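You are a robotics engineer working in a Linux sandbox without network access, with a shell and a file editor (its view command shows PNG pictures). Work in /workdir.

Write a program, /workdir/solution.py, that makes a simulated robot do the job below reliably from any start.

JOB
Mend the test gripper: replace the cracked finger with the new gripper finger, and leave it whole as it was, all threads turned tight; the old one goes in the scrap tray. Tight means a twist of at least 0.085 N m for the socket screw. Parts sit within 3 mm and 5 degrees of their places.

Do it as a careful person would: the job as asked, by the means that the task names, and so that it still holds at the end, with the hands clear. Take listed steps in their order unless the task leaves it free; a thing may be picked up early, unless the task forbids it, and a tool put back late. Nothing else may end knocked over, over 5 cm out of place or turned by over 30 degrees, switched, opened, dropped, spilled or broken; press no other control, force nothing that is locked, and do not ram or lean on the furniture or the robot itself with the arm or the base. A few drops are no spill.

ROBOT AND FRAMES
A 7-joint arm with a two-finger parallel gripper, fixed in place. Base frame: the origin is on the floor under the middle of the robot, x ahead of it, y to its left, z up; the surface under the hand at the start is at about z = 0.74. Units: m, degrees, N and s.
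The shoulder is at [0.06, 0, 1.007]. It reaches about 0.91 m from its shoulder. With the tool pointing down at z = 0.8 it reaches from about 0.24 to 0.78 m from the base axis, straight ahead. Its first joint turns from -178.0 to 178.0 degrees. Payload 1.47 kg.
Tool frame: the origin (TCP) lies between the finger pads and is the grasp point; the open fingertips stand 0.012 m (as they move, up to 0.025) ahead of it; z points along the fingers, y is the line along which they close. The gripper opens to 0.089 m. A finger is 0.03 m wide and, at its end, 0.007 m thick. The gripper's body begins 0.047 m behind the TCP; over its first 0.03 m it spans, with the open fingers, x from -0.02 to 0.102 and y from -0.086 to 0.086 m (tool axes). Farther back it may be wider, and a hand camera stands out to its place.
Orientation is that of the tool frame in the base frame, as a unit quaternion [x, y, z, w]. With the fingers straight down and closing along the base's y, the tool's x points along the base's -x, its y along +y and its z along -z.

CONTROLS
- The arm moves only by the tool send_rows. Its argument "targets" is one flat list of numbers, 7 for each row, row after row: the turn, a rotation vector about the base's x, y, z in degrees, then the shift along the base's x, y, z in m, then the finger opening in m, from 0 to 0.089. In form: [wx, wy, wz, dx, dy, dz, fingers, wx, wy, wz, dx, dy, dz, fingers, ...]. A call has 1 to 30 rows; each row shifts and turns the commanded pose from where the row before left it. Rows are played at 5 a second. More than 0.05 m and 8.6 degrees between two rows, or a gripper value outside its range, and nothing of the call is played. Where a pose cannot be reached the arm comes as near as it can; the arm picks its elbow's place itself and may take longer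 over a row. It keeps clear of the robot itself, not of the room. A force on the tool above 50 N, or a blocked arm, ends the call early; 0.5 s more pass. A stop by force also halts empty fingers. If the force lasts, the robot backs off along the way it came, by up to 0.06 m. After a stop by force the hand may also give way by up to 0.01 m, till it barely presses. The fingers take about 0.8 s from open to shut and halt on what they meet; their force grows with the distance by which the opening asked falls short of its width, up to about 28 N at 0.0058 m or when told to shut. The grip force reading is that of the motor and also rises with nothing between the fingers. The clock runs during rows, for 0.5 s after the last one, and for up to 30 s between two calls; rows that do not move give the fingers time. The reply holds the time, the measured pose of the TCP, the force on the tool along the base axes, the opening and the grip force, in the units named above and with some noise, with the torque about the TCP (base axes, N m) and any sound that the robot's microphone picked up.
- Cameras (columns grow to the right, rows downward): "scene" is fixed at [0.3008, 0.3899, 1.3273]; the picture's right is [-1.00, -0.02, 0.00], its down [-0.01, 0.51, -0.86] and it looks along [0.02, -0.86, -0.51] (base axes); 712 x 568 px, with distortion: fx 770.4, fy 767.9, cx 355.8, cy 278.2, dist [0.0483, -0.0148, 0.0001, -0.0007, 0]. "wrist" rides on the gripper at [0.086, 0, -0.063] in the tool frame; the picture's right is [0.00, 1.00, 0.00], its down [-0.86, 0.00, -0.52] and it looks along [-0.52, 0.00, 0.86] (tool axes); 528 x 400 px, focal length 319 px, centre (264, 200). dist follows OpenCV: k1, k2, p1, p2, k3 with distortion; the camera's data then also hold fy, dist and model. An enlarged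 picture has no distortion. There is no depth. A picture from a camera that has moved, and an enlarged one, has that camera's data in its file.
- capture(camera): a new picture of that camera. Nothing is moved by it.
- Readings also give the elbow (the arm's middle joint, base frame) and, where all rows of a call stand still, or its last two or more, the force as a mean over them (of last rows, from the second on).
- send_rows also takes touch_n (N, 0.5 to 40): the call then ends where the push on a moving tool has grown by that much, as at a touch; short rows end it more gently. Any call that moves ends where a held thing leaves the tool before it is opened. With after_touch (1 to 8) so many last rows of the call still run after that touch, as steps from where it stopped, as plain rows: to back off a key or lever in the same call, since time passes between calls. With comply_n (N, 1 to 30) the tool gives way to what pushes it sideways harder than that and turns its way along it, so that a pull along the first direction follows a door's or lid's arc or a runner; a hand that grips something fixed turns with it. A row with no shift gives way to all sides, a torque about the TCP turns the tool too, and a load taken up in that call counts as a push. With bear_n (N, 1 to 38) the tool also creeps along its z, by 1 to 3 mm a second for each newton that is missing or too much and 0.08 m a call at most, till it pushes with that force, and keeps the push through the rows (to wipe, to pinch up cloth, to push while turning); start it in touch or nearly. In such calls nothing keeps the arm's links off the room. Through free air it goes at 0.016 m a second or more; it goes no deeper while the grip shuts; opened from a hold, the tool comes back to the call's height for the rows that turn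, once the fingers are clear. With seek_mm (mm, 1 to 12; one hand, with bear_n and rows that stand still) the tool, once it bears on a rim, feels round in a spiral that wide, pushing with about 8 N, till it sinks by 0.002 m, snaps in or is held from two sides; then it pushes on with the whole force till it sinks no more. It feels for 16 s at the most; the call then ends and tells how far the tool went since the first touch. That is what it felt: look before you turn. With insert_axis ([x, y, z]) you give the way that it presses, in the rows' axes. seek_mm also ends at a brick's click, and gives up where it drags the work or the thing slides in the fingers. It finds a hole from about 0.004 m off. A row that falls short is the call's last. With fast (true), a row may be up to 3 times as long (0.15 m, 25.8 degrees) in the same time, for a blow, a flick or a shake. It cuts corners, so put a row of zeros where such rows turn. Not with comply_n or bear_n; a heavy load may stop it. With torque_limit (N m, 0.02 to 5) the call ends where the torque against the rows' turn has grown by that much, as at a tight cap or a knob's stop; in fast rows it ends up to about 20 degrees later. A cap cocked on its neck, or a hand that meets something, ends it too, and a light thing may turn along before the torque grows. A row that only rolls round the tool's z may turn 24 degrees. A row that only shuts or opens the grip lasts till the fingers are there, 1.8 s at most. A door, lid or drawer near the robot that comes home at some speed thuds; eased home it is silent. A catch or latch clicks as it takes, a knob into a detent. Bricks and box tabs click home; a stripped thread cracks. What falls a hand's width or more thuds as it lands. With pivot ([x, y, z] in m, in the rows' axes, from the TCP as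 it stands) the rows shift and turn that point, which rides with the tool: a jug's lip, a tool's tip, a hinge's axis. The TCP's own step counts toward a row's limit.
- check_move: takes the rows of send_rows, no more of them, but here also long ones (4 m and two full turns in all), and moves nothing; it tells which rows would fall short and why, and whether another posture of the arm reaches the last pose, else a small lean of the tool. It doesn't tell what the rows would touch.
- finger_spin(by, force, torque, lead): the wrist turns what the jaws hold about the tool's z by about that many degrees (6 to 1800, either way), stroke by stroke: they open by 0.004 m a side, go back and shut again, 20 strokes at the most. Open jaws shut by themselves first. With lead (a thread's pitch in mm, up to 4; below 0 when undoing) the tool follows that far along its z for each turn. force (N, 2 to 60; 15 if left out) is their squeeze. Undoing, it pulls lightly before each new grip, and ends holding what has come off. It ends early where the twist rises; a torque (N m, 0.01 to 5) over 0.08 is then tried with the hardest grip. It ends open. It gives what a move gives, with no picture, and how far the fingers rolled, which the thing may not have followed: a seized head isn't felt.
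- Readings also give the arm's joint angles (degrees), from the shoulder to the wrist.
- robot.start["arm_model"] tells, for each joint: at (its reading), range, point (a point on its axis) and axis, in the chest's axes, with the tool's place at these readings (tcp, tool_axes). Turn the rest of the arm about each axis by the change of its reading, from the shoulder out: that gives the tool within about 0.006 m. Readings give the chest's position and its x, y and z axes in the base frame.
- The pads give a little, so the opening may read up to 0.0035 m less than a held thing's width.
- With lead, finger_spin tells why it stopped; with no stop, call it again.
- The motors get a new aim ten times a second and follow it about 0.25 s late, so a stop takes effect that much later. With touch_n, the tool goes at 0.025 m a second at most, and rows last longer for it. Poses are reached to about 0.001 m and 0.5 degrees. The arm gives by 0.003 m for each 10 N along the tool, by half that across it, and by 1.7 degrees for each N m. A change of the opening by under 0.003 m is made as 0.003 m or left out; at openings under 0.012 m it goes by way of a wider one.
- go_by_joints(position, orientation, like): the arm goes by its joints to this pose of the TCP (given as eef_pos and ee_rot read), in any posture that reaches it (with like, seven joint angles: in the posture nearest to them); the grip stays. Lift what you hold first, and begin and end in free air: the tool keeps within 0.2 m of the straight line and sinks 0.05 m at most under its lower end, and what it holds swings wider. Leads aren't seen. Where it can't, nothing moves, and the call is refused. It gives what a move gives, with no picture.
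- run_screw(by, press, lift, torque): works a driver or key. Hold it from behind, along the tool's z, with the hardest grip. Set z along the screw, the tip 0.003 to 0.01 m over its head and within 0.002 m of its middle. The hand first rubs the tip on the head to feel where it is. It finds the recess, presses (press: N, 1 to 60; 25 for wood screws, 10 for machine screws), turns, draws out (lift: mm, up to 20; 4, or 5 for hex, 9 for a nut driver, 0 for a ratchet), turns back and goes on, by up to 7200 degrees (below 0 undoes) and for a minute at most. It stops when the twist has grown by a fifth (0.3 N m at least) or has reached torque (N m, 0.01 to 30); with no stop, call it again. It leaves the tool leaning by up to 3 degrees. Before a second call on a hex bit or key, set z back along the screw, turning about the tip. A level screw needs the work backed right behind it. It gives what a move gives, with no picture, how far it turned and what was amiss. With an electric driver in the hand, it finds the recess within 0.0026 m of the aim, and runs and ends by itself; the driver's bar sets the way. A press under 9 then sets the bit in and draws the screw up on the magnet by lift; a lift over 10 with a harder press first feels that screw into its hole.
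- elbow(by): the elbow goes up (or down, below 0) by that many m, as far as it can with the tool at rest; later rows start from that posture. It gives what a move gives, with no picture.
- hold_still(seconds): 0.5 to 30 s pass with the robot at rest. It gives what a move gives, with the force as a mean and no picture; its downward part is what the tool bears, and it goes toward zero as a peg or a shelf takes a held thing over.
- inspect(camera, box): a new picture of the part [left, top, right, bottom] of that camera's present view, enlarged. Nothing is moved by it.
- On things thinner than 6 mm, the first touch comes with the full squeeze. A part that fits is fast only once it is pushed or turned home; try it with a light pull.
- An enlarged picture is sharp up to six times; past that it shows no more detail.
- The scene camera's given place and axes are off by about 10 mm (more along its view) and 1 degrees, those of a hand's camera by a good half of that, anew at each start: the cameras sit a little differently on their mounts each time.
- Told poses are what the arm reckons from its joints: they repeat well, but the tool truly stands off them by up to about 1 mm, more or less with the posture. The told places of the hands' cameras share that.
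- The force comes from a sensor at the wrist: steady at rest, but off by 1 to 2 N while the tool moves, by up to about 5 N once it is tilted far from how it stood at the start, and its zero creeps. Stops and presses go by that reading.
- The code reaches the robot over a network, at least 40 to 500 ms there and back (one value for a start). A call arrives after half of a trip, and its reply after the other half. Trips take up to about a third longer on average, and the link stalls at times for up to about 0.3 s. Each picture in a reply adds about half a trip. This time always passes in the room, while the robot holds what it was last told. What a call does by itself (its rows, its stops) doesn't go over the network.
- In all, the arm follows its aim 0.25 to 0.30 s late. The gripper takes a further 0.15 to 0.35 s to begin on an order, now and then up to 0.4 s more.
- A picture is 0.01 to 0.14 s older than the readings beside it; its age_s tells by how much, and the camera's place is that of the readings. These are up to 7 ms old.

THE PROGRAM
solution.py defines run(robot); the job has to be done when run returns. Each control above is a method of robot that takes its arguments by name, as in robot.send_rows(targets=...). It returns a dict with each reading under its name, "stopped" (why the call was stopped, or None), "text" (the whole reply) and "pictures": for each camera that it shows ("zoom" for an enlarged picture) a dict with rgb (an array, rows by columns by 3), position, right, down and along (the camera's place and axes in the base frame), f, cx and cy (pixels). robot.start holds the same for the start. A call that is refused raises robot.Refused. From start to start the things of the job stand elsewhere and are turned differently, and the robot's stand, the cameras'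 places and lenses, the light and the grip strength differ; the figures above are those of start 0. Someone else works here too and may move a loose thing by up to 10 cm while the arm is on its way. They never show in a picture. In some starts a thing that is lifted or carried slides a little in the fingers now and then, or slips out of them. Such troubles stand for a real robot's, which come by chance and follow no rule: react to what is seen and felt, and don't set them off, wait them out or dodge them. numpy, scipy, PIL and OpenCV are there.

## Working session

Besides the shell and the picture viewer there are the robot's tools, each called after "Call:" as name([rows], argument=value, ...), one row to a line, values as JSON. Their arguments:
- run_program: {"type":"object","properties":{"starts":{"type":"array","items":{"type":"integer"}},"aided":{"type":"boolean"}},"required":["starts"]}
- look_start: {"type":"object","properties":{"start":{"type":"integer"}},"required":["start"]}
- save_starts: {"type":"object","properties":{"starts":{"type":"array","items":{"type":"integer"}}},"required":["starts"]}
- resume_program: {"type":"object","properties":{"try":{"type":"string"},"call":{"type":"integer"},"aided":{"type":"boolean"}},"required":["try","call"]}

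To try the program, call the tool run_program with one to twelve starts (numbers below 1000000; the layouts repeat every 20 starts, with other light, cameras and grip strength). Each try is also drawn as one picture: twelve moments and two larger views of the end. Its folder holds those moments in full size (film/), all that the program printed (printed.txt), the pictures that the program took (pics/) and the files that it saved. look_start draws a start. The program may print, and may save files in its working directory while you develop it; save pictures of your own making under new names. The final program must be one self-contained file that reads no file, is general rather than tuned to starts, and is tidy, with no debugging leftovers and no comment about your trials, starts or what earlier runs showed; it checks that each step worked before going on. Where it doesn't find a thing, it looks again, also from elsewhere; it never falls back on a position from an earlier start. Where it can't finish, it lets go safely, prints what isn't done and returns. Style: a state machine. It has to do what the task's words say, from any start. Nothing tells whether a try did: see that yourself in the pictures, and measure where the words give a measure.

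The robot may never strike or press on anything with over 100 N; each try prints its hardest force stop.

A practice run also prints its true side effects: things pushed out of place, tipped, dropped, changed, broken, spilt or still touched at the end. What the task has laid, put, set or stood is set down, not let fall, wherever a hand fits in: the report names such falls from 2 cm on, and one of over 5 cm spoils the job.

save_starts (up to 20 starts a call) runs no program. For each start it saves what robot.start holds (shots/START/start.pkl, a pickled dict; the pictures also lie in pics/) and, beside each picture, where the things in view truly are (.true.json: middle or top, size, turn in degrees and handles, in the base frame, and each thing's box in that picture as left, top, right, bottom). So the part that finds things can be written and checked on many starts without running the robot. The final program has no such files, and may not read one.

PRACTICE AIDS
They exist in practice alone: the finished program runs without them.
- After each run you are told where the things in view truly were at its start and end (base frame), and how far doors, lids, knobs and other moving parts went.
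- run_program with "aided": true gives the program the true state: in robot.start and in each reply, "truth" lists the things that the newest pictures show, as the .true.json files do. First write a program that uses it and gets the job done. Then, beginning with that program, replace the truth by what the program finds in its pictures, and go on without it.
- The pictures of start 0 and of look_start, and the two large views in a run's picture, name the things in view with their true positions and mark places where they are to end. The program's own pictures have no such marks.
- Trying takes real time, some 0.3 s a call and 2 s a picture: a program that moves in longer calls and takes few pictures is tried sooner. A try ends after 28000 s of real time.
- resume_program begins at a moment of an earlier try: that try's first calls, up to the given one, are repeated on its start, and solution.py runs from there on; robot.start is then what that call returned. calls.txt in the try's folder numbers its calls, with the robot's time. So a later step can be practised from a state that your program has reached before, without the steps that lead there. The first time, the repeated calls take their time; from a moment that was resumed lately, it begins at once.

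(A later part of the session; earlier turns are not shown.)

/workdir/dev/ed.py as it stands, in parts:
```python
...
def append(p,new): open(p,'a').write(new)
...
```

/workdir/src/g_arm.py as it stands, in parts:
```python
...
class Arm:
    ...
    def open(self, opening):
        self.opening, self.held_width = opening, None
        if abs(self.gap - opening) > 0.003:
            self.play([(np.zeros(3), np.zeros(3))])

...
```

```bash
cd /workdir; cat dev/tail.py
```

```text
# ================================================================ dev only
import json, pickle, traceback
DEV = dict(n=0, tag='', T={}, looks=[], fits=[], t=0.0)
NOTE = open('notes.txt', 'w')
def note(*a):
    NOTE.write(f"[{DEV['n']} t{DEV['t']:.0f}] " + ' '.join(str(x) for x in a) + '\n'); NOTE.flush()
def mm(v): return np.round(np.asarray(v) * 1000, 1).tolist()
class Logged:
    def __init__(s, robot):
        s._r = robot; s.start = robot.start; s.Refused = robot.Refused; s.f = open('log.jsonl', 'w')
    def __getattr__(s, name):
        fn = getattr(s._r, name)
        def call(**k):
            r = fn(**k); DEV['n'] += 1; DEV['t'] = r.get('t', DEV['t']); T = {}
            for t in r.get('truth', []) or []: T.setdefault(t['name'], []).append(t)
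            DEV['T'].update(T); DEV['last'] = r
            d = {a: b for a, b in r.items() if a != 'pictures'}
            s.f.write(json.dumps({'n': DEV['n'], 'tag': DEV['tag'], 'call': name, 'args': k, 'reply': d}, default=lambda x: np.asarray(x).tolist()) + '\n'); s.f.flush()
            for l in r.get('text', '').split('\n'):
                if 'heard' in l: note('  ', l[:80])
            return r
        return call
_look = Eye.look
def look(self, at=None, width=None):
    v = _look(self, at, width); v.n = DEV['n']; p = list(DEV['last']['pictures'].values())[0]
    DEV['looks'].append(dict(n=v.n, tag=DEV['tag'], cam={k: x for k, x in p.items() if k != 'rgb'}, cal=self.error.copy(), tool=(self.arm.pose.p, self.arm.pose.R), gap=self.arm.gap, truth=DEV['last'].get('truth'),
                             hold=(JOB.held.name, JOB.hold.p, JOB.hold.R) if JOB.held else None, frame=(JOB.frame.p, JOB.frame.R) if JOB.frame else None))
    return v
Eye.look = look
_fit = fit_shape
def fit_shape(views, parts, *a):
    pose, share = _fit(views, parts, *a)
    if not DEV.get('quiet'): keep(views, parts, pose, share)
    return pose, share
def keep(views, parts, pose, share):
    DEV['fits'].append(dict(n=DEV['n'], tag=DEV['tag'], share=share, pose=(pose.p, pose.R), px=[(v.n, np.concatenate([v.project(pose(p[v.shows(pose(p))])) for _, p, _ in outline(v, pose, parts)] + [np.zeros((0, 2))]).astype(np.float16)) for v in views]))
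    DEV['share'] = share
_best = fit_best
def fit_best(views, parts, *a):
    DEV['quiet'] = True; pose, share = _best(views, parts, *a); DEV['quiet'] = False
    keep(views, parts, pose, share); return pose, share
_free = fit_freely
def fit_freely(views, parts, *a):
    DEV['quiet'] = True; pose, share = _free(views, parts, *a); DEV['quiet'] = False
    keep(views, parts, pose, share); return pose, share
_search = search
def search(views, marks, *a, **k):
    pose, score = _search(views, marks, *a, **k); DEV['score'] = score
    if DEV['tag'] != 'check_thing' and len(views) > 1 or marks is GRIPPER_MARKS: note('  search', marks[0][0], round(score, 2))
    return pose, score
_mount = fit_mount
def fit_mount(*a):
    r = _mount(*a); note('  cal', mm(r[0]), 'worst', mm(r[2]), 'z', mm(r[1].p[2])); return r
def spy(cls, name, after=None):
    fn = getattr(cls, name)
    def call(self, *a, **k):
        r = fn(self, *a, **k)
        try: note('  ', name, after(self, r, *a) if after else '')
        except Exception as e: note('  ', name, 'spy failed', repr(e))
        return r
    setattr(cls, name, call)
def state(name):
    fn = getattr(Job, name)
    def call(self):
        DEV['tag'] = name
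        if name != 'plan': note(name.upper())
        try: return fn(self)
        except Exception as e: note('!!', type(e).__name__, e, f"q{DEV.get('share', 0):.2f} s{DEV.get('score', 0):.2f}"); raise
    call.__name__ = name; setattr(Job, name, call)
lean = lambda R: np.round(np.degrees(R[:2, 2]), 1).tolist()
def true_hold(job):
    n = {'the hex key': 'hex key', 'the new finger': 'gripper finger', 'the cracked finger': 'cracked finger'}.get(job.held.name, 'socket screw')
    if n not in DEV['T']: return ''
    c = min((np.array(t['centre']) for t in DEV['T'][n]), key=lambda c: np.linalg.norm(c - job.arm.pose.p))
    return f'true centre {mm(job.arm.pose.local(c))}'
def true_of(job, thing):
    n = {'the hex key': 'hex key', 'the new finger': 'gripper finger', 'the cracked finger': 'cracked finger'}.get(thing.name, 'socket screw')
    mid = thing.pose((thing.corners.min(0) + thing.corners.max(0)) / 2)
    if n not in DEV['T']: return f'mid {mm(job.frame.local(mid))}'
    t = min(DEV['T'][n], key=lambda t: np.linalg.norm(t['centre'] - mid))
    return f"mid {mm(job.frame.local(mid))} true {mm(job.frame.local(t['centre']))} tilt {t.get('tilt')}"
spy(Workplace, 'fit_held', lambda s, r, *a: f"{mm(r.p)} was {mm(s.hold.p)} lean {lean(r.R)} q{DEV['share']:.2f} {true_hold(s)}")
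spy(Workplace, 'see_key_lean', lambda s, r: f"lean {lean(s.hold.R)} {true_hold(s)}")
spy(Driver, 'aim', lambda s, r, *a: f"{mm(s.work.frame.local(s.top))} q{DEV['share']:.2f}")
spy(Workplace, 'probe', lambda s, r, *a: mm(r))
spy(Workplace, 'gauge_key', lambda s, r, *a: mm(s.hold.p))
spy(Workplace, 'take', lambda s, r, t, *a: f"{t.name} hold {mm(s.hold.p)} {lean(s.hold.R)} pitch {np.degrees(np.arccos(min(1, -s.arm.pose.R[2, 2]))):.0f} {true_hold(s)}")
spy(Workplace, 'spot', lambda s, r, t: f"{t.name} {mm(s.frame.local(r[0](t.fall.middle)))} y{wrap(r[0].yaw - s.frame.yaw):.0f} n{len(r)}")
spy(Workplace, 'locate', lambda s, r, t: f"{t.name} {true_of(s, t)} up {np.round(t.pose.R[2], 2).tolist()} y{wrap(t.pose.yaw - s.frame.yaw):.1f} q{DEV['share']:.2f}")
spy(Workplace, 'lay', lambda s, r, p, *a: f"{mm(s.frame.local(p.p))} y{wrap(p.yaw - s.frame.yaw):.0f}")
for n in ('key_place', 'old_place', 'new_place', 'screw_place'): spy(Job, n, lambda s, r, *a: r)
spy(Workplace, 'confirm', lambda s, r, t, *a: f"{t.name} {mm(s.frame.local(t.pose.p))} y{wrap(t.pose.yaw - s.frame.yaw):.1f} q{DEV['share']:.2f}")
spy(Workplace, 'find', lambda s, r, t, *a: f"{t.name} {mm(s.frame.local(t.pose.p))} y{wrap(t.pose.yaw - s.frame.yaw):.1f} q{[round(f['share'], 2) for f in DEV['fits'][-2:]]}")
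spy(Job, 'measure_screws', lambda s, r: f"{[mm(s.frame.local(s.screws[x].pose.p) - [x, 0, 0.023]) for x in r]}  yaw {s.frame.yaw:.2f}")
spy(Workplace, 'see_standing_key', lambda s, r, *a: f"lean {lean(r.R)} s{DEV['score']:.2f} q{DEV['share']:.2f} true tilt {DEV['T'].get('hex key', [{}])[0].get('tilt')}")
spy(Driver, 'swing', lambda s, r, *a: f"{a[0]:.0f} stiff {r} tip {mm((s.work.held_pose().p - s.top) @ s.work.frame.R)} F{DEV['last']['ft_force']}")
spy(Driver, 'stroke', lambda s, r, *a: f"stiff {r} turned {s.turned:.0f} tip {mm(s.work.held_pose().p - s.socket())} F{DEV['last']['ft_force']} T{s.arm.torque[2]}")
spy(Driver, 'do_up', lambda s, r: f"T{s.arm.torque[2]}")
for name in 'find_gripper calibrate survey plan take_key undo tighten unwind stow_key take_screw insert_screw take_old scrap_old turn_new take_new fit_new check_thing fetch_stray fetch_new empty_hand put_down finish clear_hand'.split(): state(name)
def run(robot):
    global JOB
    JOB = Job(Logged(robot))
    try: JOB.run()
    except Exception: print(traceback.format_exc()[-330:])
    finally: pickle.dump({k: DEV[k] for k in ('looks', 'fits')}, open('meta.pkl', 'wb')); print('t', DEV['t'], 'calls', DEV['n'])
```

Call:
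run_program(starts=[81,41,61,91,92,93,94,95,96,97,98,99], aided=false)

```text
start 81: the program ran to its end; ended at 871 s after 442 calls; force stops 0; side effects: none; picture: runs/029_start81/film.png
truly, at the start (base frame, m): gripper finger middle [0.332, 0.534, 0.75], turned -96.0 degrees; socket screw middle [0.214, 0.639, 0.773], turned 0.0 degrees; socket screw middle [0.214, 0.613, 0.773], turned 0.0 degrees; cracked finger middle [0.212, 0.589, 0.778], turned 0.0 degrees; scrap top [0.01, 0.605, 0.744], turned 0.0 degrees; motor driver middle [-0.185, 0.49, 0.753], turned 0.0 degrees; plug-in relay middle [-0.155, 0.57, 0.758], turned 0.0 degrees; motor driver middle [-0.255, 0.49, 0.755], turned 0.0 degrees; plug-in relay middle [-0.155, 0.638, 0.758], turned 0.0 degrees; processor card middle [-0.148, 0.723, 0.776], turned 0.0 degrees; scrap tray middle [0.01, 0.605, 0.754], turned 0.0 degrees; card stand middle [-0.148, 0.725, 0.748], turned 0.0 degrees
truly, at the end (base frame, m): gripper finger middle [0.212, 0.589, 0.778], turned 0.0 degrees; socket screw middle [0.214, 0.639, 0.773], turned -113.0 degrees; socket screw middle [0.214, 0.613, 0.773], turned -108.0 degrees; cracked finger middle [0.009, 0.606, 0.754], turned 0.0 degrees; scrap top [0.01, 0.605, 0.744], turned 0.0 degrees; hex key middle [0.359, 0.662, 0.797], turned -7.0 degrees; tool block middle [0.333, 0.667, 0.756], turned -8.0 degrees; scrap tray middle [0.01, 0.605, 0.754], turned 0.0 degrees; leaflet middle [0.268, 0.922, 0.873], turned 12.0 degrees
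done
t 871.2 calls 442

start 41: the program ran to its end; ended at 729 s after 437 calls; force stops 0; side effects: none; picture: runs/029_start41/film.png
truly, at the start (base frame, m): gripper finger middle [0.332, 0.534, 0.75], turned -96.0 degrees; socket screw middle [0.214, 0.639, 0.773], turned 0.0 degrees; socket screw middle [0.214, 0.613, 0.773], turned 0.0 degrees; cracked finger middle [0.212, 0.589, 0.778], turned 0.0 degrees; scrap top [0.01, 0.605, 0.744], turned 0.0 degrees
truly, at the end (base frame, m): gripper finger middle [0.212, 0.588, 0.778], turned 0.0 degrees; socket screw middle [0.214, 0.639, 0.773], turned -126.0 degrees; socket screw middle [0.214, 0.613, 0.773], turned 164.0 degrees; cracked finger middle [0.009, 0.606, 0.754], turned 0.0 degrees; scrap top [0.01, 0.605, 0.744], turned 0.0 degrees; hex key middle [0.357, 0.665, 0.797], turned -7.0 degrees; tool block middle [0.334, 0.667, 0.756], turned -8.0 degrees; scrap tray middle [0.01, 0.605, 0.754], turned 0.0 degrees; leaflet middle [0.268, 0.922, 0.873], turned 12.0 degrees; plug-in relay middle [-0.155, 0.57, 0.758], turned 0.0 degrees
done
t 728.7 calls 437

start 61: the program ran to its end; ended at 725 s after 428 calls; force stops 0; side effects: none; picture: runs/029_start61/film.png
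truly, at the start (base frame, m): gripper finger middle [0.332, 0.534, 0.75], turned -96.0 degrees; socket screw middle [0.214, 0.639, 0.773], turned 0.0 degrees; socket screw middle [0.214, 0.613, 0.773], turned 0.0 degrees; cracked finger middle [0.212, 0.589, 0.778], turned 0.0 degrees; scrap top [0.01, 0.605, 0.744], turned 0.0 degrees; scrap tray middle [0.01, 0.605, 0.754], turned 0.0 degrees; hex key middle [0.36, 0.664, 0.797], turned -7.0 degrees; tool block middle [0.334, 0.669, 0.756], turned -7.0 degrees; plug-in relay middle [-0.155, 0.57, 0.758], turned 0.0 degrees; plug-in relay middle [-0.155, 0.638, 0.758], turned 0.0 degrees; processor card middle [-0.148, 0.723, 0.776], turned 0.0 degrees; card stand middle [-0.148, 0.725, 0.748], turned 0.0 degrees
truly, at the end (base frame, m): gripper finger middle [0.212, 0.589, 0.778], turned 0.0 degrees; socket screw middle [0.214, 0.639, 0.773], turned -117.0 degrees; socket screw middle [0.214, 0.613, 0.773], turned 179.0 degrees; cracked finger middle [0.009, 0.606, 0.754], turned 0.0 degrees; scrap top [0.01, 0.605, 0.744], turned 0.0 degrees; hex key middle [0.357, 0.662, 0.797], turned 172.0 degrees; tool block middle [0.333, 0.667, 0.756], turned -8.0 degrees; scrap tray middle [0.01, 0.605, 0.754], turned 0.0 degrees; leaflet middle [0.268, 0.922, 0.873], turned 12.0 degrees; plug-in relay middle [-0.155, 0.57, 0.758], turned 0.0 degrees
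done
t 725.4 calls 428

start 91: the program ran to its end; ended at 768 s after 443 calls; force stops 0; side effects: none; picture: runs/029_start91/film.png
truly, at the start (base frame, m): gripper finger middle [0.167, -0.515, 0.75], turned -1.0 degrees; socket screw middle [0.406, -0.497, 0.773], turned -135.0 degrees; cracked finger middle [0.373, -0.46, 0.778], turned -135.0 degrees; scrap top [0.527, -0.329, 0.744], turned -135.0 degrees; motor driver middle [0.583, -0.11, 0.753], turned -135.0 degrees; motor driver middle [0.633, -0.06, 0.755], turned -135.0 degrees; plug-in relay middle [0.619, -0.188, 0.758], turned -135.0 degrees; motor driver middle [0.682, -0.011, 0.753], turned -135.0 degrees
truly, at the end (base frame, m): gripper finger middle [0.373, -0.46, 0.778], turned -135.0 degrees; socket screw middle [0.406, -0.497, 0.773], turned 92.0 degrees; socket screw middle [0.388, -0.479, 0.773], turned 42.0 degrees; cracked finger middle [0.53, -0.329, 0.754], turned -135.0 degrees; scrap top [0.527, -0.329, 0.744], turned -135.0 degrees; tool block middle [0.344, -0.626, 0.756], turned -125.0 degrees; scrap tray middle [0.527, -0.329, 0.754], turned -135.0 degrees; leaflet middle [0.676, -0.658, 0.873], turned -129.0 degrees
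find_gripper: the test gripper is not to be seen
done
t 768.0 calls 443

start 92: the program ran to its end; ended at 995 s after 482 calls; force stops 0; side effects: none; picture: runs/029_start92/film.png
truly, at the start (base frame, m): gripper finger middle [0.339, 0.273, 0.75], turned 27.0 degrees; socket screw middle [0.462, 0.371, 0.773], turned -45.0 degrees; socket screw middle [0.443, 0.353, 0.773], turned -45.0 degrees; cracked finger middle [0.425, 0.338, 0.778], turned -45.0 degrees; scrap top [0.293, 0.491, 0.744], turned -45.0 degrees; hex key middle [0.567, 0.189, 0.797], turned -15.0 degrees; tool block middle [0.542, 0.198, 0.756], turned -15.0 degrees
truly, at the end (base frame, m): gripper finger middle [0.425, 0.338, 0.778], turned -45.0 degrees; socket screw middle [0.462, 0.371, 0.773], turned -144.0 degrees; socket screw middle [0.443, 0.353, 0.773], turned -97.0 degrees; cracked finger middle [0.294, 0.494, 0.754], turned -45.0 degrees; scrap top [0.293, 0.491, 0.744], turned -45.0 degrees; hex key middle [0.567, 0.191, 0.797], turned 165.0 degrees; tool block middle [0.542, 0.197, 0.756], turned -15.0 degrees; scrap tray middle [0.293, 0.491, 0.754], turned -45.0 degrees; leaflet middle [0.61, 0.624, 0.873], turned -30.0 degrees
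done
t 994.6 calls 482

start 93: the program ran to its end; ended at 899 s after 462 calls; force stops 0; side effects: none; picture: runs/029_start93/film.png
truly, at the start (base frame, m): gripper finger middle [0.316, 0.329, 0.75], turned 6.0 degrees; socket screw middle [0.214, 0.489, 0.773], turned 0.0 degrees; socket screw middle [0.214, 0.463, 0.773], turned 0.0 degrees; cracked finger middle [0.212, 0.439, 0.778], turned 0.0 degrees; scrap top [0.01, 0.455, 0.744], turned 0.0 degrees; scrap tray middle [0.01, 0.455, 0.754], turned 0.0 degrees; hex key middle [0.392, 0.576, 0.797], turned 5.0 degrees; plug-in relay middle [-0.155, 0.42, 0.758], turned 0.0 degrees; tool block middle [0.366, 0.576, 0.756], turned 5.0 degrees
truly, at the end (base frame, m): gripper finger middle [0.212, 0.439, 0.778], turned 0.0 degrees; socket screw middle [0.214, 0.489, 0.773], turned -104.0 degrees; socket screw middle [0.214, 0.463, 0.773], turned -175.0 degrees; cracked finger middle [0.011, 0.456, 0.754], turned 0.0 degrees; scrap top [0.01, 0.455, 0.744], turned 0.0 degrees; hex key middle [0.39, 0.578, 0.797], turned 4.0 degrees; scrap tray middle [0.01, 0.455, 0.754], turned 0.0 degrees; tool block middle [0.366, 0.575, 0.756], turned 4.0 degrees; leaflet middle [0.27, 0.762, 0.873], turned -6.0 degrees
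done
t 898.4 calls 462

start 94: the program ran to its end; ended at 746 s after 438 calls; force stops 0; side effects: none; picture: runs/029_start94/film.png
truly, at the start (base frame, m): gripper finger middle [0.529, -0.325, 0.75], turned -38.0 degrees; socket screw middle [0.639, -0.164, 0.773], turned -90.0 degrees; socket screw middle [0.613, -0.164, 0.773], turned -90.0 degrees; cracked finger middle [0.589, -0.161, 0.778], turned -90.0 degrees; scrap top [0.605, 0.04, 0.744], turned -90.0 degrees
truly, at the end (base frame, m): gripper finger middle [0.588, -0.161, 0.778], turned -90.0 degrees; socket screw middle [0.639, -0.164, 0.773], turned -157.0 degrees; socket screw middle [0.613, -0.164, 0.773], turned -155.0 degrees; cracked finger middle [0.604, 0.041, 0.754], turned -90.0 degrees; scrap top [0.605, 0.04, 0.744], turned -90.0 degrees; hex key middle [0.668, -0.334, 0.797], turned -69.0 degrees; tool block middle [0.658, -0.309, 0.756], turned -68.0 degrees; scrap tray middle [0.605, 0.04, 0.754], turned -90.0 degrees; leaflet middle [0.903, -0.079, 0.873], turned -90.0 degrees; plug-in relay middle [0.57, 0.205, 0.758], turned -90.0 degrees
done
t 746.0 calls 438

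start 95: the program ran to its end; ended at 825 s after 460 calls; force stops 0; side effects: none; picture: runs/029_start95/film.png
truly, at the start (base frame, m): gripper finger middle [0.548, 0.119, 0.75], turned -86.0 degrees; socket screw middle [0.568, 0.336, 0.773], turned -45.0 degrees; socket screw middle [0.549, 0.317, 0.773], turned -45.0 degrees; cracked finger middle [0.531, 0.302, 0.778], turned -45.0 degrees; scrap top [0.4, 0.456, 0.744], turned -45.0 degrees; hex key middle [0.664, 0.152, 0.797], turned -48.0 degrees; tool block middle [0.648, 0.173, 0.756], turned -48.0 degrees
truly, at the end (base frame, m): gripper finger middle [0.531, 0.302, 0.778], turned -45.0 degrees; socket screw middle [0.568, 0.336, 0.773], turned -155.0 degrees; socket screw middle [0.549, 0.317, 0.773], turned -136.0 degrees; cracked finger middle [0.399, 0.457, 0.754], turned -45.0 degrees; scrap top [0.4, 0.456, 0.744], turned -45.0 degrees; hex key middle [0.665, 0.155, 0.797], turned 132.0 degrees; tool block middle [0.648, 0.173, 0.756], turned -48.0 degrees; scrap tray middle [0.4, 0.456, 0.754], turned -45.0 degrees
done
t 824.9 calls 460

start 96: the program ran to its end; ended at 1010 s after 555 calls; force stops 0; side effects: none; picture: runs/029_start96/film.png
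truly, at the start (base frame, m): gripper finger middle [0.412, -0.358, 0.75], turned 2.0 degrees; socket screw middle [0.489, -0.164, 0.773], turned -90.0 degrees; socket screw middle [0.463, -0.164, 0.773], turned -90.0 degrees; cracked finger middle [0.439, -0.161, 0.778], turned -90.0 degrees; scrap top [0.455, 0.04, 0.744], turned -90.0 degrees; plug-in relay middle [0.42, 0.205, 0.758], turned -90.0 degrees; plug-in relay middle [0.488, 0.205, 0.758], turned -90.0 degrees; processor card middle [0.572, 0.198, 0.776], turned -90.0 degrees; motor driver middle [0.34, 0.235, 0.753], turned -90.0 degrees; motor driver middle [0.34, 0.305, 0.755], turned -90.0 degrees; scrap tray middle [0.455, 0.04, 0.754], turned -90.0 degrees; card stand middle [0.575, 0.198, 0.748], turned -90.0 degrees; motor driver middle [0.34, 0.375, 0.753], turned -90.0 degrees; leaflet middle [0.759, 0.41, 0.873], turned -90.0 degrees
truly, at the end (base frame, m): gripper finger middle [0.439, -0.161, 0.778], turned -90.0 degrees; socket screw middle [0.489, -0.164, 0.773], turned 174.0 degrees; socket screw middle [0.463, -0.164, 0.773], turned 122.0 degrees; cracked finger middle [0.457, 0.042, 0.754], turned -90.0 degrees; scrap top [0.455, 0.04, 0.744], turned -90.0 degrees; scrap tray middle [0.455, 0.04, 0.754], turned -90.0 degrees; leaflet middle [0.765, -0.062, 0.873], turned -84.0 degrees; plug-in relay middle [0.42, 0.205, 0.758], turned -90.0 degrees
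undo: the key did not go into the front screw
insert_screw: it slipped out of the fingers
check_thing: the rear screw is not where it seemed to be
insert_screw: the rear screw did not go into the new finger
done
t 1010.3 calls 555

start 97: the program ran to its end; ended at 965 s after 510 calls; force stops 0; side effects: none; picture: runs/029_start97/film.png
truly, at the start (base frame, m): gripper finger middle [0.38, -0.199, 0.75], turned -119.0 degrees; socket screw middle [0.539, -0.014, 0.773], turned -90.0 degrees; socket screw middle [0.513, -0.014, 0.773], turned -90.0 degrees; cracked finger middle [0.489, -0.011, 0.778], turned -90.0 degrees; scrap top [0.505, 0.19, 0.744], turned -90.0 degrees; hex key middle [0.624, -0.189, 0.797], turned -91.0 degrees; tool block middle [0.626, -0.163, 0.756], turned -91.0 degrees
truly, at the end (base frame, m): gripper finger middle [0.489, -0.012, 0.778], turned -90.0 degrees; socket screw middle [0.539, -0.014, 0.773], turned 141.0 degrees; socket screw middle [0.513, -0.014, 0.773], turned 88.0 degrees; cracked finger middle [0.504, 0.19, 0.754], turned -91.0 degrees; scrap top [0.505, 0.19, 0.744], turned -90.0 degrees; hex key middle [0.625, -0.189, 0.797], turned 89.0 degrees; scrap tray middle [0.505, 0.19, 0.754], turned -90.0 degrees; tool block middle [0.626, -0.163, 0.756], turned -91.0 degrees; leaflet middle [0.829, -0.002, 0.873], turned -85.0 degrees
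undo: it slipped out of the fingers
done
t 964.6 calls 510

start 98: the program ran to its end; ended at 1046 s after 562 calls; force stops 0; side effects: none; picture: runs/029_start98/film.png
truly, at the start (base frame, m): gripper finger middle [0.404, -0.292, 0.75], turned -139.0 degrees; socket screw middle [0.489, -0.164, 0.773], turned -90.0 degrees; socket screw middle [0.463, -0.164, 0.773], turned -90.0 degrees; cracked finger middle [0.439, -0.161, 0.778], turned -90.0 degrees; scrap top [0.455, 0.04, 0.744], turned -90.0 degrees; leaflet middle [0.751, -0.103, 0.873], turned -100.0 degrees; scrap tray middle [0.455, 0.04, 0.754], turned -90.0 degrees; processor card middle [0.572, 0.198, 0.776], turned -90.0 degrees; plug-in relay middle [0.488, 0.205, 0.758], turned -90.0 degrees; card stand middle [0.575, 0.198, 0.748], turned -90.0 degrees; plug-in relay middle [0.42, 0.205, 0.758], turned -90.0 degrees; hex key middle [0.524, -0.367, 0.797], turned -78.0 degrees; tool block middle [0.521, -0.341, 0.756], turned -78.0 degrees; motor driver middle [0.34, 0.235, 0.753], turned -90.0 degrees
truly, at the end (base frame, m): gripper finger middle [0.439, -0.161, 0.778], turned -90.0 degrees; socket screw middle [0.489, -0.164, 0.773], turned 11.0 degrees; socket screw middle [0.463, -0.164, 0.773], turned -155.0 degrees; cracked finger middle [0.457, 0.042, 0.754], turned -90.0 degrees; scrap top [0.455, 0.04, 0.744], turned -90.0 degrees; hex key middle [0.526, -0.368, 0.797], turned 102.0 degrees; tool block middle [0.52, -0.341, 0.756], turned -78.0 degrees; scrap tray middle [0.455, 0.04, 0.754], turned -90.0 degrees; leaflet middle [0.751, -0.103, 0.873], turned -100.0 degrees
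undo: stopped in row 1: the held thing left the tool; the commanded pose is now the measured one
insert_screw: it slipped out of the fingers
check_thing: the front screw is not where it seemed to be
done
t 1046.2 calls 562

start 99: the program ran to its end; ended at 872 s after 470 calls; force stops 0; side effects: none; picture: runs/029_start99/film.png
truly, at the start (base frame, m): gripper finger middle [0.559, 0.039, 0.75], turned 123.0 degrees; socket screw middle [0.568, 0.194, 0.773], turned -45.0 degrees; socket screw middle [0.549, 0.176, 0.773], turned -45.0 degrees; cracked finger middle [0.531, 0.161, 0.778], turned -45.0 degrees; scrap top [0.4, 0.315, 0.744], turned -45.0 degrees; scrap tray middle [0.4, 0.315, 0.754], turned -45.0 degrees; hex key middle [0.755, 0.176, 0.797], turned -28.0 degrees; tool block middle [0.733, 0.19, 0.756], turned -28.0 degrees
truly, at the end (base frame, m): gripper finger middle [0.531, 0.161, 0.778], turned -45.0 degrees; socket screw middle [0.568, 0.194, 0.773], turned 160.0 degrees; socket screw middle [0.549, 0.176, 0.773], turned -89.0 degrees; cracked finger middle [0.402, 0.315, 0.754], turned -45.0 degrees; scrap top [0.4, 0.315, 0.744], turned -45.0 degrees; hex key middle [0.753, 0.176, 0.797], turned 151.0 degrees; scrap tray middle [0.4, 0.315, 0.754], turned -45.0 degrees; tool block middle [0.732, 0.189, 0.756], turned -29.0 degrees; leaflet middle [0.774, 0.426, 0.873], turned -41.0 degrees; plug-in relay middle [0.258, 0.407, 0.758], turned -45.0 degrees
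done
t 871.8 calls 470
```

```bash
cd /workdir; for d in runs/029_*; do echo $d $(grep -h "do_up" $d/notes.txt | sed 's/.*do_up//' | tr '\n' ' ') $(grep -h "measure_screws" $d/notes.txt | tail -1 | sed 's/.*measure_screws//') $(grep -h heard $d/notes.txt | sed 's/.*heard//' | sort | uniq -c | tr '\n' ' '); done
```

```text
runs/029_start41 T-0.03 T-0.02 [[0.1, 0.2, 0.5], [0.0, 0.1, 0.5]] yaw 90.15
runs/029_start61 T0.0 T0.0 [[0.1, 0.1, -0.1], [0.1, 0.1, -0.1]] yaw 90.07
runs/029_start81 T0.0 T-0.01 [[-0.0, 0.7, 0.1], [-0.0, 0.8, 0.3]] yaw 90.16
runs/029_start91 T0.0 T0.01 [[-0.1, -0.1, 0.1], [0.0, 0.0, 0.0]] yaw -44.93
runs/029_start92 T0.01 T0.01 [[-0.1, -0.0, -0.2], [-0.1, -0.2, -0.2]] yaw 45.32
runs/029_start93 T0.01 T0.01 [[0.2, 0.3, 0.1], [0.1, 0.1, 0.0]] yaw 90.21
runs/029_start94 T0.01 T0.01 [[0.1, -0.1, -0.0], [0.1, -0.2, -0.0]] yaw 0.12
runs/029_start95 T0.01 T0.01 [[-0.1, 0.1, 0.1], [-0.1, 0.1, 0.1]] yaw 45.11
runs/029_start96 T0.0 T0.01 [[-0.1, -0.0, -0.3], [-0.2, -0.0, -0.3]] yaw -0.02
runs/029_start97 T-0.01 T0.0 [[0.2, -0.0, -0.3], [0.2, -0.0, -0.2]] yaw -0.00
runs/029_start98 T0.01 T0.01 [[0.0, 0.0, -0.1], [-0.0, -0.0, -0.0]] yaw 0.07
runs/029_start99 T-0.01 T-0.01 [[-0.0, 0.0, -0.2], [0.0, -0.0, -0.2]] yaw 45.18
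```

View /workdir/runs/029_start98/film.png

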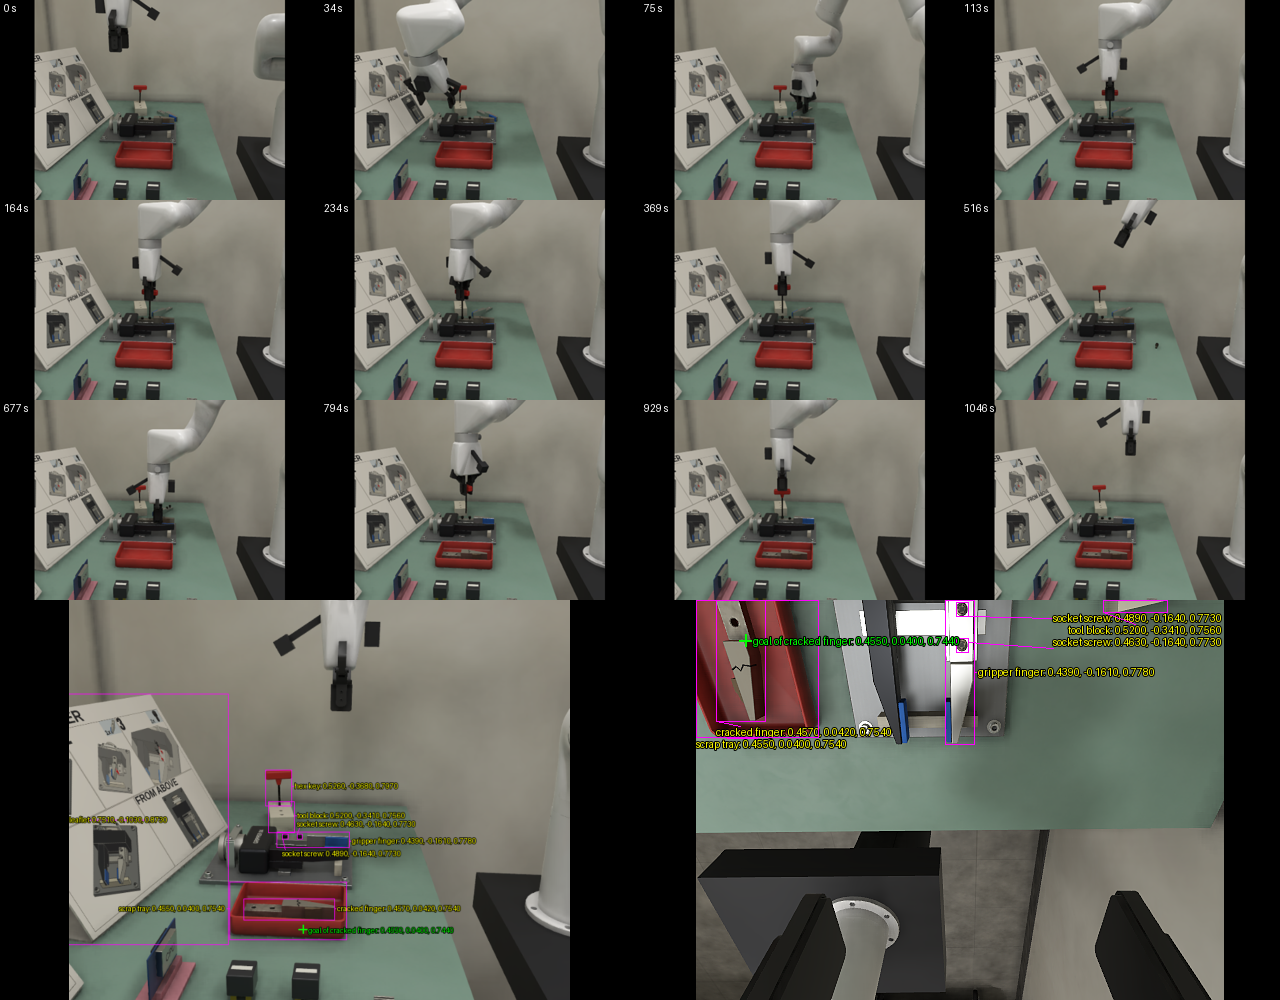

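```bash
cd /workdir; cat src/i_key.py
```

```text
# ---------------------------------------------------------------- working the screws with the key

UNDO, DO_UP = 1, -1     # senses of turning, anticlockwise from above


class Driver:
    """Turns a screw stroke by stroke. Between strokes the key stands in the socket while the hand swings back."""

    def __init__(self, work, screw, sense):
        self.work, self.arm, self.screw, self.sense = work, work.arm, screw, sense
        self.top = screw.pose(0, 0, SCREW_LENGTH)
        self.loose = self.top[2] > SEAT + 0.3 * FREE
        self.deepest = min(0.008, self.top[2] - SEAT + HEAD - 0.0006)     # any deeper, and the tip is beside the head
        self.low, self.high = self.offsets()
        self.turned = 0.0

    def socket(self):
        """Where the key's tip should be by now."""
        top = np.clip(self.top[2] + self.sense * self.turned / 360 * PITCH, SEAT, SEAT + FREE)
        return np.array([*self.top[:2], top - SOCKET])

    def key_yaw(self, offset):
        """The key's heading when the tool heads some degrees off straight out."""
        return self.arm.bearing(self.top) + offset - self.work.hold.yaw

    def offsets(self):
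        """The ends of the longest run of tool headings at which the key can stand upright on the screw."""
        fits, runs = self.work.fitting(HANDLE_WIDTH), [[]]
        for offset in range(-150, 151, 15):
            if fits(self.work.tool_for(Pose.flat(self.top, self.key_yaw(offset)))):
                runs[-1].append(offset)
            else:
                runs.append([])
        run = max(runs, key=len)
        if len(run) < 6:
            raise Trouble("there is no room to turn the key")
        return run[0], run[-1]

    def aim(self, yaw):
        """Brings the tip over the screw, and measures the head from there."""
        work = self.work
        work.travel(work.tool_for(Pose.flat(self.top + HOVER * UP, yaw)))
        view, guess = work.look(self.top, 0.04), Pose(self.top - SCREW_LENGTH * UP, np.eye(3))
        screw, share = fit_shape([view], screw_shape()[:1], lambda d: guess.shifted([*d, 0]), 2, 0.002)
        if share > 0.6:
            self.top = screw(0, 0, SCREW_LENGTH)

    def room(self, way):
        """How far the key can turn one way, in the hold in which it has been brought."""
        return min(self.high + self.arm.wrist if way > 0 else -self.arm.wrist - self.low, self.arm.wrist_room(way))

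    def swing(self, degrees):
        """Turns the key about its tip while pressing it down; tells whether the twist rose."""
        pivot = self.work.held_pose().p - self.arm.pose.p
        return self.arm.twist(degrees, 7.5, bear_n=4, insert_axis=[0, 0, -1], pivot=pivot.tolist(), torque_limit=0.12)

    def feel(self):
        """Presses the key on and turns it to and fro, until it has sunk in and drives; gives how deep it is."""
        self.arm.play([(np.zeros(3), np.zeros(3))] * 4, bear_n=4, insert_axis=[0, 0, -1])
        way, depth = DO_UP if self.room(DO_UP) > 60 else UNDO, 0.0
        for _ in range(6):
            way, sunk = way if self.room(way) > 30 else -way, depth > 0.0027
            stiff = self.swing(way * min(40 if sunk else 75, self.room(way)))
            depth = self.top[2] - self.work.held_pose().p[2]
            if stiff or sunk or not 0.0006 < depth < self.deepest:
                break
        return depth

    def enter(self):
        """Sets the key into the socket. A loose screw is at once turned as far as the hand goes."""
        work, far_end = self.work, self.low if self.sense == UNDO else self.high
        yaw = self.key_yaw(far_end if self.loose else np.clip(-self.arm.wrist, self.low, self.high))
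        work.gauge_key(yaw)
        self.aim(yaw)
        for hop in HOPS[:7]:
            work.settle(Pose.flat(self.top + 0.7 * hop + 0.008 * UP, yaw))
            depth = self.feel()
            if 0.0027 < depth < self.deepest:
                self.top[2] -= max(0.0, depth - 0.0045)
                if self.loose:
                    self.swing(self.sense * self.room(self.sense))
                    self.count(abs(self.arm.wrist + far_end))
                return
            self.arm.shift(0.012 * UP)
            if not -0.001 < depth < 0.0027:
                break
            work.travel(work.tool_for(Pose.flat(self.top + HOVER * UP, yaw)))
        self.screw.fumbles += 1
        raise Trouble(f"the key did not go into {self.screw.name}")

    def count(self, degrees):
        self.turned += degrees
        self.screw.pose = Pose(self.socket() + (SOCKET - SCREW_LENGTH) * UP, self.screw.pose.R)

    def let_go(self):
        """Leaves the key standing and raises the hand clear of it."""
        self.work.let_go(self.work.held_pose(), OPEN)
        self.arm.move(Pose(self.socket() + (KEY_LENGTH + 0.03) * UP, tool_down(self.arm.pose.yaw)))

    def regrip(self, skew):
        """Takes hold of the handle as far back as the wrist goes; the closing jaws may turn it by up to `skew`."""
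        work, arm, sense = self.work, self.arm, self.sense
        self.let_go()

        def swing_back():
            room = arm.wrist_room(-sense)
            ahead = (sense * (arm.pose.yaw - work.key.pose.yaw) - room) % 180
            back = room if ahead <= skew else room - (180 - ahead)
            if abs(back) > 3:
                arm.twist(-sense * back, 24)

        swing_back()
        key = work.see_standing_key(self.socket(), SOCKET)
        leaning = not standing(key, 3.5)
        skew = 4 if leaning else skew
        swing_back()
        upright = Pose.flat(self.socket(), key.yaw + wrap(arm.pose.yaw - key.yaw, 180))
        if leaning:
            grip = key_grip(key, wrap(arm.pose.yaw - upright.yaw))
            arm.move(grip.nudged([0, 0, 0, 0, 0, -0.03]), grip, step=0.01)
            work.grasp(work.key, HANDLE_WIDTH)
            arm.move(work.tool_for(upright), step=0.004)
        else:
            arm.move(Pose(self.socket() + KEY_LENGTH * UP, tool_down(arm.pose.yaw)), step=0.015)
            work.key.pose = upright.nudged([0, -key.R[2, 0], 0, 0, 0, 0])
            work.grasp(work.key, HANDLE_WIDTH)
        self.turned += sense * wrap(upright.yaw - key.yaw)

    def stroke(self, degrees, per_row, limit):
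        """Turns by so much at most, as far as the wrist goes; tells whether the twist rose by `limit` before."""
        wrist, degrees = self.arm.wrist, min(degrees, self.arm.wrist_room(self.sense))
        stiff = self.arm.twist(self.sense * degrees, per_row, bear_n=3, torque_limit=limit)
        self.count(abs(self.arm.wrist - wrist) * self.arm.gearing)
        return stiff

    def undo(self):
        """Runs the screw out; tells whether it is free.

        A screw that is nearly free would not hold the key up. So the last stroke begins well before that, and the key
        is not let go at all in a screw that is loose already.
        """
        needed = (SEAT + FREE - self.top[2]) / PITCH * 360 + 50
        while needed - self.turned > 230 and not self.loose:
            self.regrip(26)
            room = self.arm.wrist_room(UNDO)
            if self.stroke(max(20, room - 180) if 50 < needed - self.turned - room < 180 else room, 24, 0.6):
                raise Trouble(f"{self.screw.name} does not turn")
        return self.turned >= needed

    def do_up(self):
        """Runs the screw in, more gently near its seat, and then pulls it tight."""
        brisk = (self.top[2] - SEAT) / PITCH * 360 - 450
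        while self.turned < brisk + 1800:
            early = self.turned < brisk
            self.regrip(26 if early else 4)
            if self.stroke(360, 24 if early else 12, 0.12):
                for _ in range(8):
                    if abs(self.arm.torque[2]) < TIGHT and self.arm.wrist_room(self.sense) > 0:
                        self.arm.twist(self.sense * 4, 4)
                if abs(self.arm.torque[2]) >= TIGHT:
                    self.arm.twist(-self.sense * 6, 6)
                    return True
        raise Trouble(f"{self.screw.name} does not come tight")
```

```bash
cd /workdir; cat > dev/tq.py <<'E'
import json,sys,glob
for d in sorted(glob.glob('runs/%s_*'%sys.argv[1])):
    L=[json.loads(l) for l in open(d+'/log.jsonl')]
    out=[]
    for a,b in zip(L,L[1:]):
        if b['tag']=='tighten' and b['call']=='send_rows' and len(b['args']['targets'])==7 and abs(b['args']['targets'][2]-6)<0.01:
            out.append(a['reply']['wrist_torque'][2])
    F=max(max(abs(x) for x in l['reply'].get('ft_force',[0])) for l in L)
    print(d,out,'maxF',F)
E
python3 dev/tq.py 029; for s in 96 97 98; do echo == $s; grep -n -B6 -A10 '!!' runs/029_start$s/notes.txt | cut -c1-190; done
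```

```text
runs/029_start41 [0.27, 0.22] maxF 8.3
runs/029_start61 [0.25, 0.24] maxF 9.6
runs/029_start81 [0.24, 0.2] maxF 8.5
runs/029_start91 [0.23, 0.24] maxF 8.4
runs/029_start92 [0.2, 0.22] maxF 9.3
runs/029_start93 [0.22, 0.23] maxF 8.4
runs/029_start94 [0.22, 0.25] maxF 8.5
runs/029_start95 [0.2, 0.29] maxF 8.7
runs/029_start96 [0.27, 0.27] maxF 20.3
runs/029_start97 [0.23, 0.22] maxF 18.7
runs/029_start98 [0.21, 0.22] maxF 7.8
runs/029_start99 [0.25, 0.26] maxF 9.1
== 96
19-[45 t77]    gauge_key [0.7, -1.0, 93.3]
20-[47 t79]    aim [-12.9, -0.1, 44.0] q0.97
21-[50 t84]    swing -75 stiff True tip [1.0, -0.7, -1.3] F[0.6, -0.1, 0.2]
22-[56 t92]    swing -75 stiff True tip [0.5, 0.2, 0.5] F[0.2, -0.3, -0.8]
23-[61 t100]    swing -75 stiff True tip [0.6, -0.9, -1.3] F[0.8, 0.1, 0.5]
24-[66 t109]    swing -75 stiff False tip [0.7, -0.6, 10.6] F[0.1, -0.7, 3.7]
25:[67 t110] !! Trouble the key did not go into the front screw q0.97 s0.88
26-[67 t110] UNDO
27-[70 t112]    fit_held [2.7, -1.1, 104.4] was [0.7, -1.0, 104.2] lean [-1.5, -0.0] q0.97 
28-[72 t118]    gauge_key [3.0, -1.1, 103.8]
29-[74 t119]    aim [-13.1, -0.1, 44.0] q0.99
30-[77 t124]    swing -75 stiff True tip [1.1, -0.5, -3.4] F[0.4, 0.0, 0.1]
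31-[80 t127]    see_standing_key lean [-2.1, 1.8] s0.88 q0.72 true tilt None
32-[83 t134]    stroke stiff False turned 277 tip [0.6, -1.0, -0.4] F[0.0, -0.9, 4.1] T-0.01
33-[87 t142]    see_standing_key lean [-0.7, -0.5] s0.88 q0.95 true tilt None
34-[90 t149]    stroke stiff False turned 640 tip [-0.5, -0.6, -0.3] F[-0.9, -1.8, 3.8] T-0.02
35-[94 t156]    see_standing_key lean [-0.5, -0.3] s0.88 q0.90 true tilt None
--
78-[222 t380]    locate the front screw mid [-63.0, -168.7, 10.5] up [-0.0, -0.0, 1.0] y92.4 q0.85
79-[222 t380]    screw_place new finger
80-[222 t380] TAKE_SCREW
81-[232 t402]    measure_screws [[-0.5, -0.1, 3.7]]  yaw -0.02
82-[237 t412]    take the rear screw hold [2.1, -0.0, 37.7] [0.3, 0.0] pitch 0 
83-[238 t414] INSERT_SCREW
84:[239 t416] !! Dropped it slipped out of the fingers q0.69 s0.88
85-[239 t416] EMPTY_HAND
86-[246 t442] CHECK_THING
87-[252 t452]    spot the rear screw [20.1, -38.3, 6.0] y0 n72
88-[256 t464]    locate the rear screw mid [19.4, -37.9, 19.0] up [-0.01, 0.03, -1.0] y-5.4 q0.86
89-[256 t464]    screw_place astray
90-[256 t464] FETCH_STRAY
91-[261 t487]    take the rear screw hold [-9.6, 0.0, 14.7] [1.9, -0.0] pitch 0 
92-[266 t497]    lay [-103.0, -106.0, 16.9] y120
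93-[266 t497] CHECK_THING
94:[272 t509] !! Trouble the rear screw is not where it seemed to be q0.26 s0.28
95-[272 t509] CHECK_THING
96-[278 t518]    spot the rear screw [-109.7, -105.7, 6.0] y-4 n72
97-[282 t528]    locate the rear screw mid [-106.1, -102.8, 4.3] up [-0.14, 0.97, 0.19] y-59.9 q0.85
98-[282 t528]    screw_place astray
99-[282 t528] FETCH_STRAY
100-[292 t551]    take the rear screw hold [-6.9, 0.0, 39.2] [-13.4, -0.0] pitch 65 
101-[293 t552] INSERT_SCREW
102-[295 t557]    confirm the new finger [-63.5, -156.4, 0.0] y92.2 q0.90
103-[296 t557]    fit_held [-13.3, -0.4, 39.2] was [-6.9, 0.0, 39.2] lean [-13.2, 0.0] q0.96 
104-[299 t563]    probe 1.5
--
111-[306 t578]    probe 1.3
112-[307 t580]    probe 1.3
113-[308 t583]    probe 1.5
114-[309 t585]    probe 1.4
115-[310 t587]    probe 1.2
116-[311 t589]    probe 1.4
117:[312 t590] !! Trouble the rear screw did not go into the new finger q0.96 s0.26
118-[312 t590] INSERT_SCREW
119-[314 t592]    confirm the new finger [-63.7, -156.1, 0.0] y92.3 q0.95
120-[315 t592]    fit_held [-7.6, -0.6, 40.6] was [-13.0, 0.0, 40.6] lean [-13.5, 0.0] q0.95 
121-[319 t598]    probe -1.7
122-[320 t601]    probe -1.3
123-[321 t603]    probe -12.6
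124-[322 t603]    confirm the new finger [-63.7, -156.1, 0.0] y92.3 q0.89
125-[324 t606] CHECK_THING
126-[329 t616]    locate the rear screw mid [-64.4, -142.9, 10.3] up [-0.0, 0.0, 1.0] y-177.7 q0.90
127-[329 t616]    screw_place new finger
== 97
12-[27 t46]    find the new finger [-115.3, -203.0, 0.0] y-29.2 q[np.float64(0.94), np.float64(0.99)]
13-[31 t58] TAKE_KEY
14-[34 t64]    confirm the key's block [100.0, -149.1, 0.0] y-91.4 q0.92
15-[35 t64]    see_standing_key lean [-1.8, 0.5] s0.99 q1.00 true tilt None
16-[40 t72]    take the hex key hold [-0.2, 0.0, 92.7] [0.1, -0.0] pitch 2 
17-[41 t74] UNDO
18:[42 t76] !! Dropped it slipped out of the fingers q1.00 s0.99
19-[42 t76] CHECK_THING
20-[48 t86]    spot the hex key [90.1, -42.2, 14.0] y92 n93
21-[52 t98]    locate the hex key mid [46.6, -43.5, 15.3] up [0.01, 1.0, 0.01] y92.1 q0.98
22-[52 t98]    key_place astray
23-[52 t98] FETCH_STRAY
24-[57 t131]    take the hex key hold [-9.4, -0.0, 19.9] [57.3, 0.0] pitch 0 
25-[62 t142]    lay [10.0, -191.0, 8.0] y0
26-[62 t142] CHECK_THING
27-[67 t152]    locate the hex key mid [10.9, -140.9, 7.4] up [-0.0, -1.0, -0.0] y-0.2 q0.97
28-[67 t152]    key_place astray
== 98
50-[137 t234]    stroke stiff False turned 622 tip [-0.1, -0.2, -0.4] F[-1.6, -0.8, 4.8] T0.0
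51-[141 t241]    see_standing_key lean [-0.7, -0.3] s0.97 q0.83 true tilt None
52-[144 t248]    stroke stiff False turned 985 tip [0.1, -0.5, -0.2] F[-0.9, -0.4, 3.3] T-0.01
53-[148 t255]    see_standing_key lean [-0.3, 0.0] s0.97 q0.83 true tilt None
54-[151 t262]    stroke stiff False turned 1348 tip [0.0, -0.6, -0.3] F[-0.8, -1.7, 2.9] T0.01
55-[155 t269]    see_standing_key lean [-0.4, 0.4] s0.97 q0.83 true tilt None
56:[157 t273] !! Bumped stopped in row 1: the held thing left the tool; the commanded pose is now the measured one q0.83 s0.97
57-[157 t273] CHECK_THING
58-[162 t283]    locate the hex key mid [12.9, 0.1, 94.6] up [-0.0, -0.0, 1.0] y-12.7 q0.93
59-[162 t283]    key_place astray
60-[162 t283] FETCH_STRAY
61-[167 t292]    take the hex key hold [0.5, 0.0, 92.3] [-0.1, -0.0] pitch 0 
62-[168 t293] UNDO
63-[171 t299]    fit_held [0.5, 0.6, 92.4] was [0.5, 0.0, 92.3] lean [-0.1, 0.0] q0.99 
64-[173 t304]    gauge_key [0.8, 0.6, 91.8]
65-[175 t306]    aim [13.0, 0.1, 47.2] q0.85
66-[178 t311]    swing 75 stiff False tip [-0.3, -0.5, -3.2] F[-1.6, -0.3, 5.1]
--
95-[230 t408] TAKE_SCREW
96-[239 t428]    measure_screws [[-0.1, 0.4, 4.5], [-0.2, -0.2, 4.5]]  yaw 0.07
97-[245 t439]    take the front screw hold [-3.1, -0.0, 36.4] [-0.2, 0.0] pitch 1 
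98-[246 t440] INSERT_SCREW
99-[248 t445]    confirm the new finger [-71.6, -201.2, 0.0] y-120.0 q0.97
100-[249 t445]    fit_held [-3.7, 0.1, 36.3] was [-3.1, -0.0, 36.4] lean [1.9, 0.0] q0.80 
101:[251 t448] !! Dropped it slipped out of the fingers q0.80 s0.97
102-[251 t448] EMPTY_HAND
103-[258 t472] CHECK_THING
104-[265 t483]    spot the front screw [-259.9, 197.6, 6.0] y-4 n72
105:[270 t496] !! Trouble the front screw is not where it seemed to be q0.20 s0.27
106-[270 t496] CHECK_THING
107-[275 t519]    spot the front screw [-169.2, 118.3, 6.0] y4 n72
108-[279 t530]    locate the front screw mid [-168.2, 122.4, 4.1] up [-0.29, 0.9, 0.32] y-17.2 q0.86
109-[279 t530]    screw_place astray
110-[279 t530] FETCH_STRAY
111-[287 t562]    take the front screw hold [-7.0, -0.0, 40.3] [-11.0, 0.0] pitch 60 
112-[288 t563] INSERT_SCREW
113-[291 t573]    confirm the new finger [-71.4, -201.1, 0.0] y-120.1 q0.98
114-[292 t573]    fit_held [-7.0, 0.8, 40.3] was [-7.0, -0.0, 40.3] lean [-11.4, -0.0] q0.86 
115-[295 t578]    probe -13.1
```

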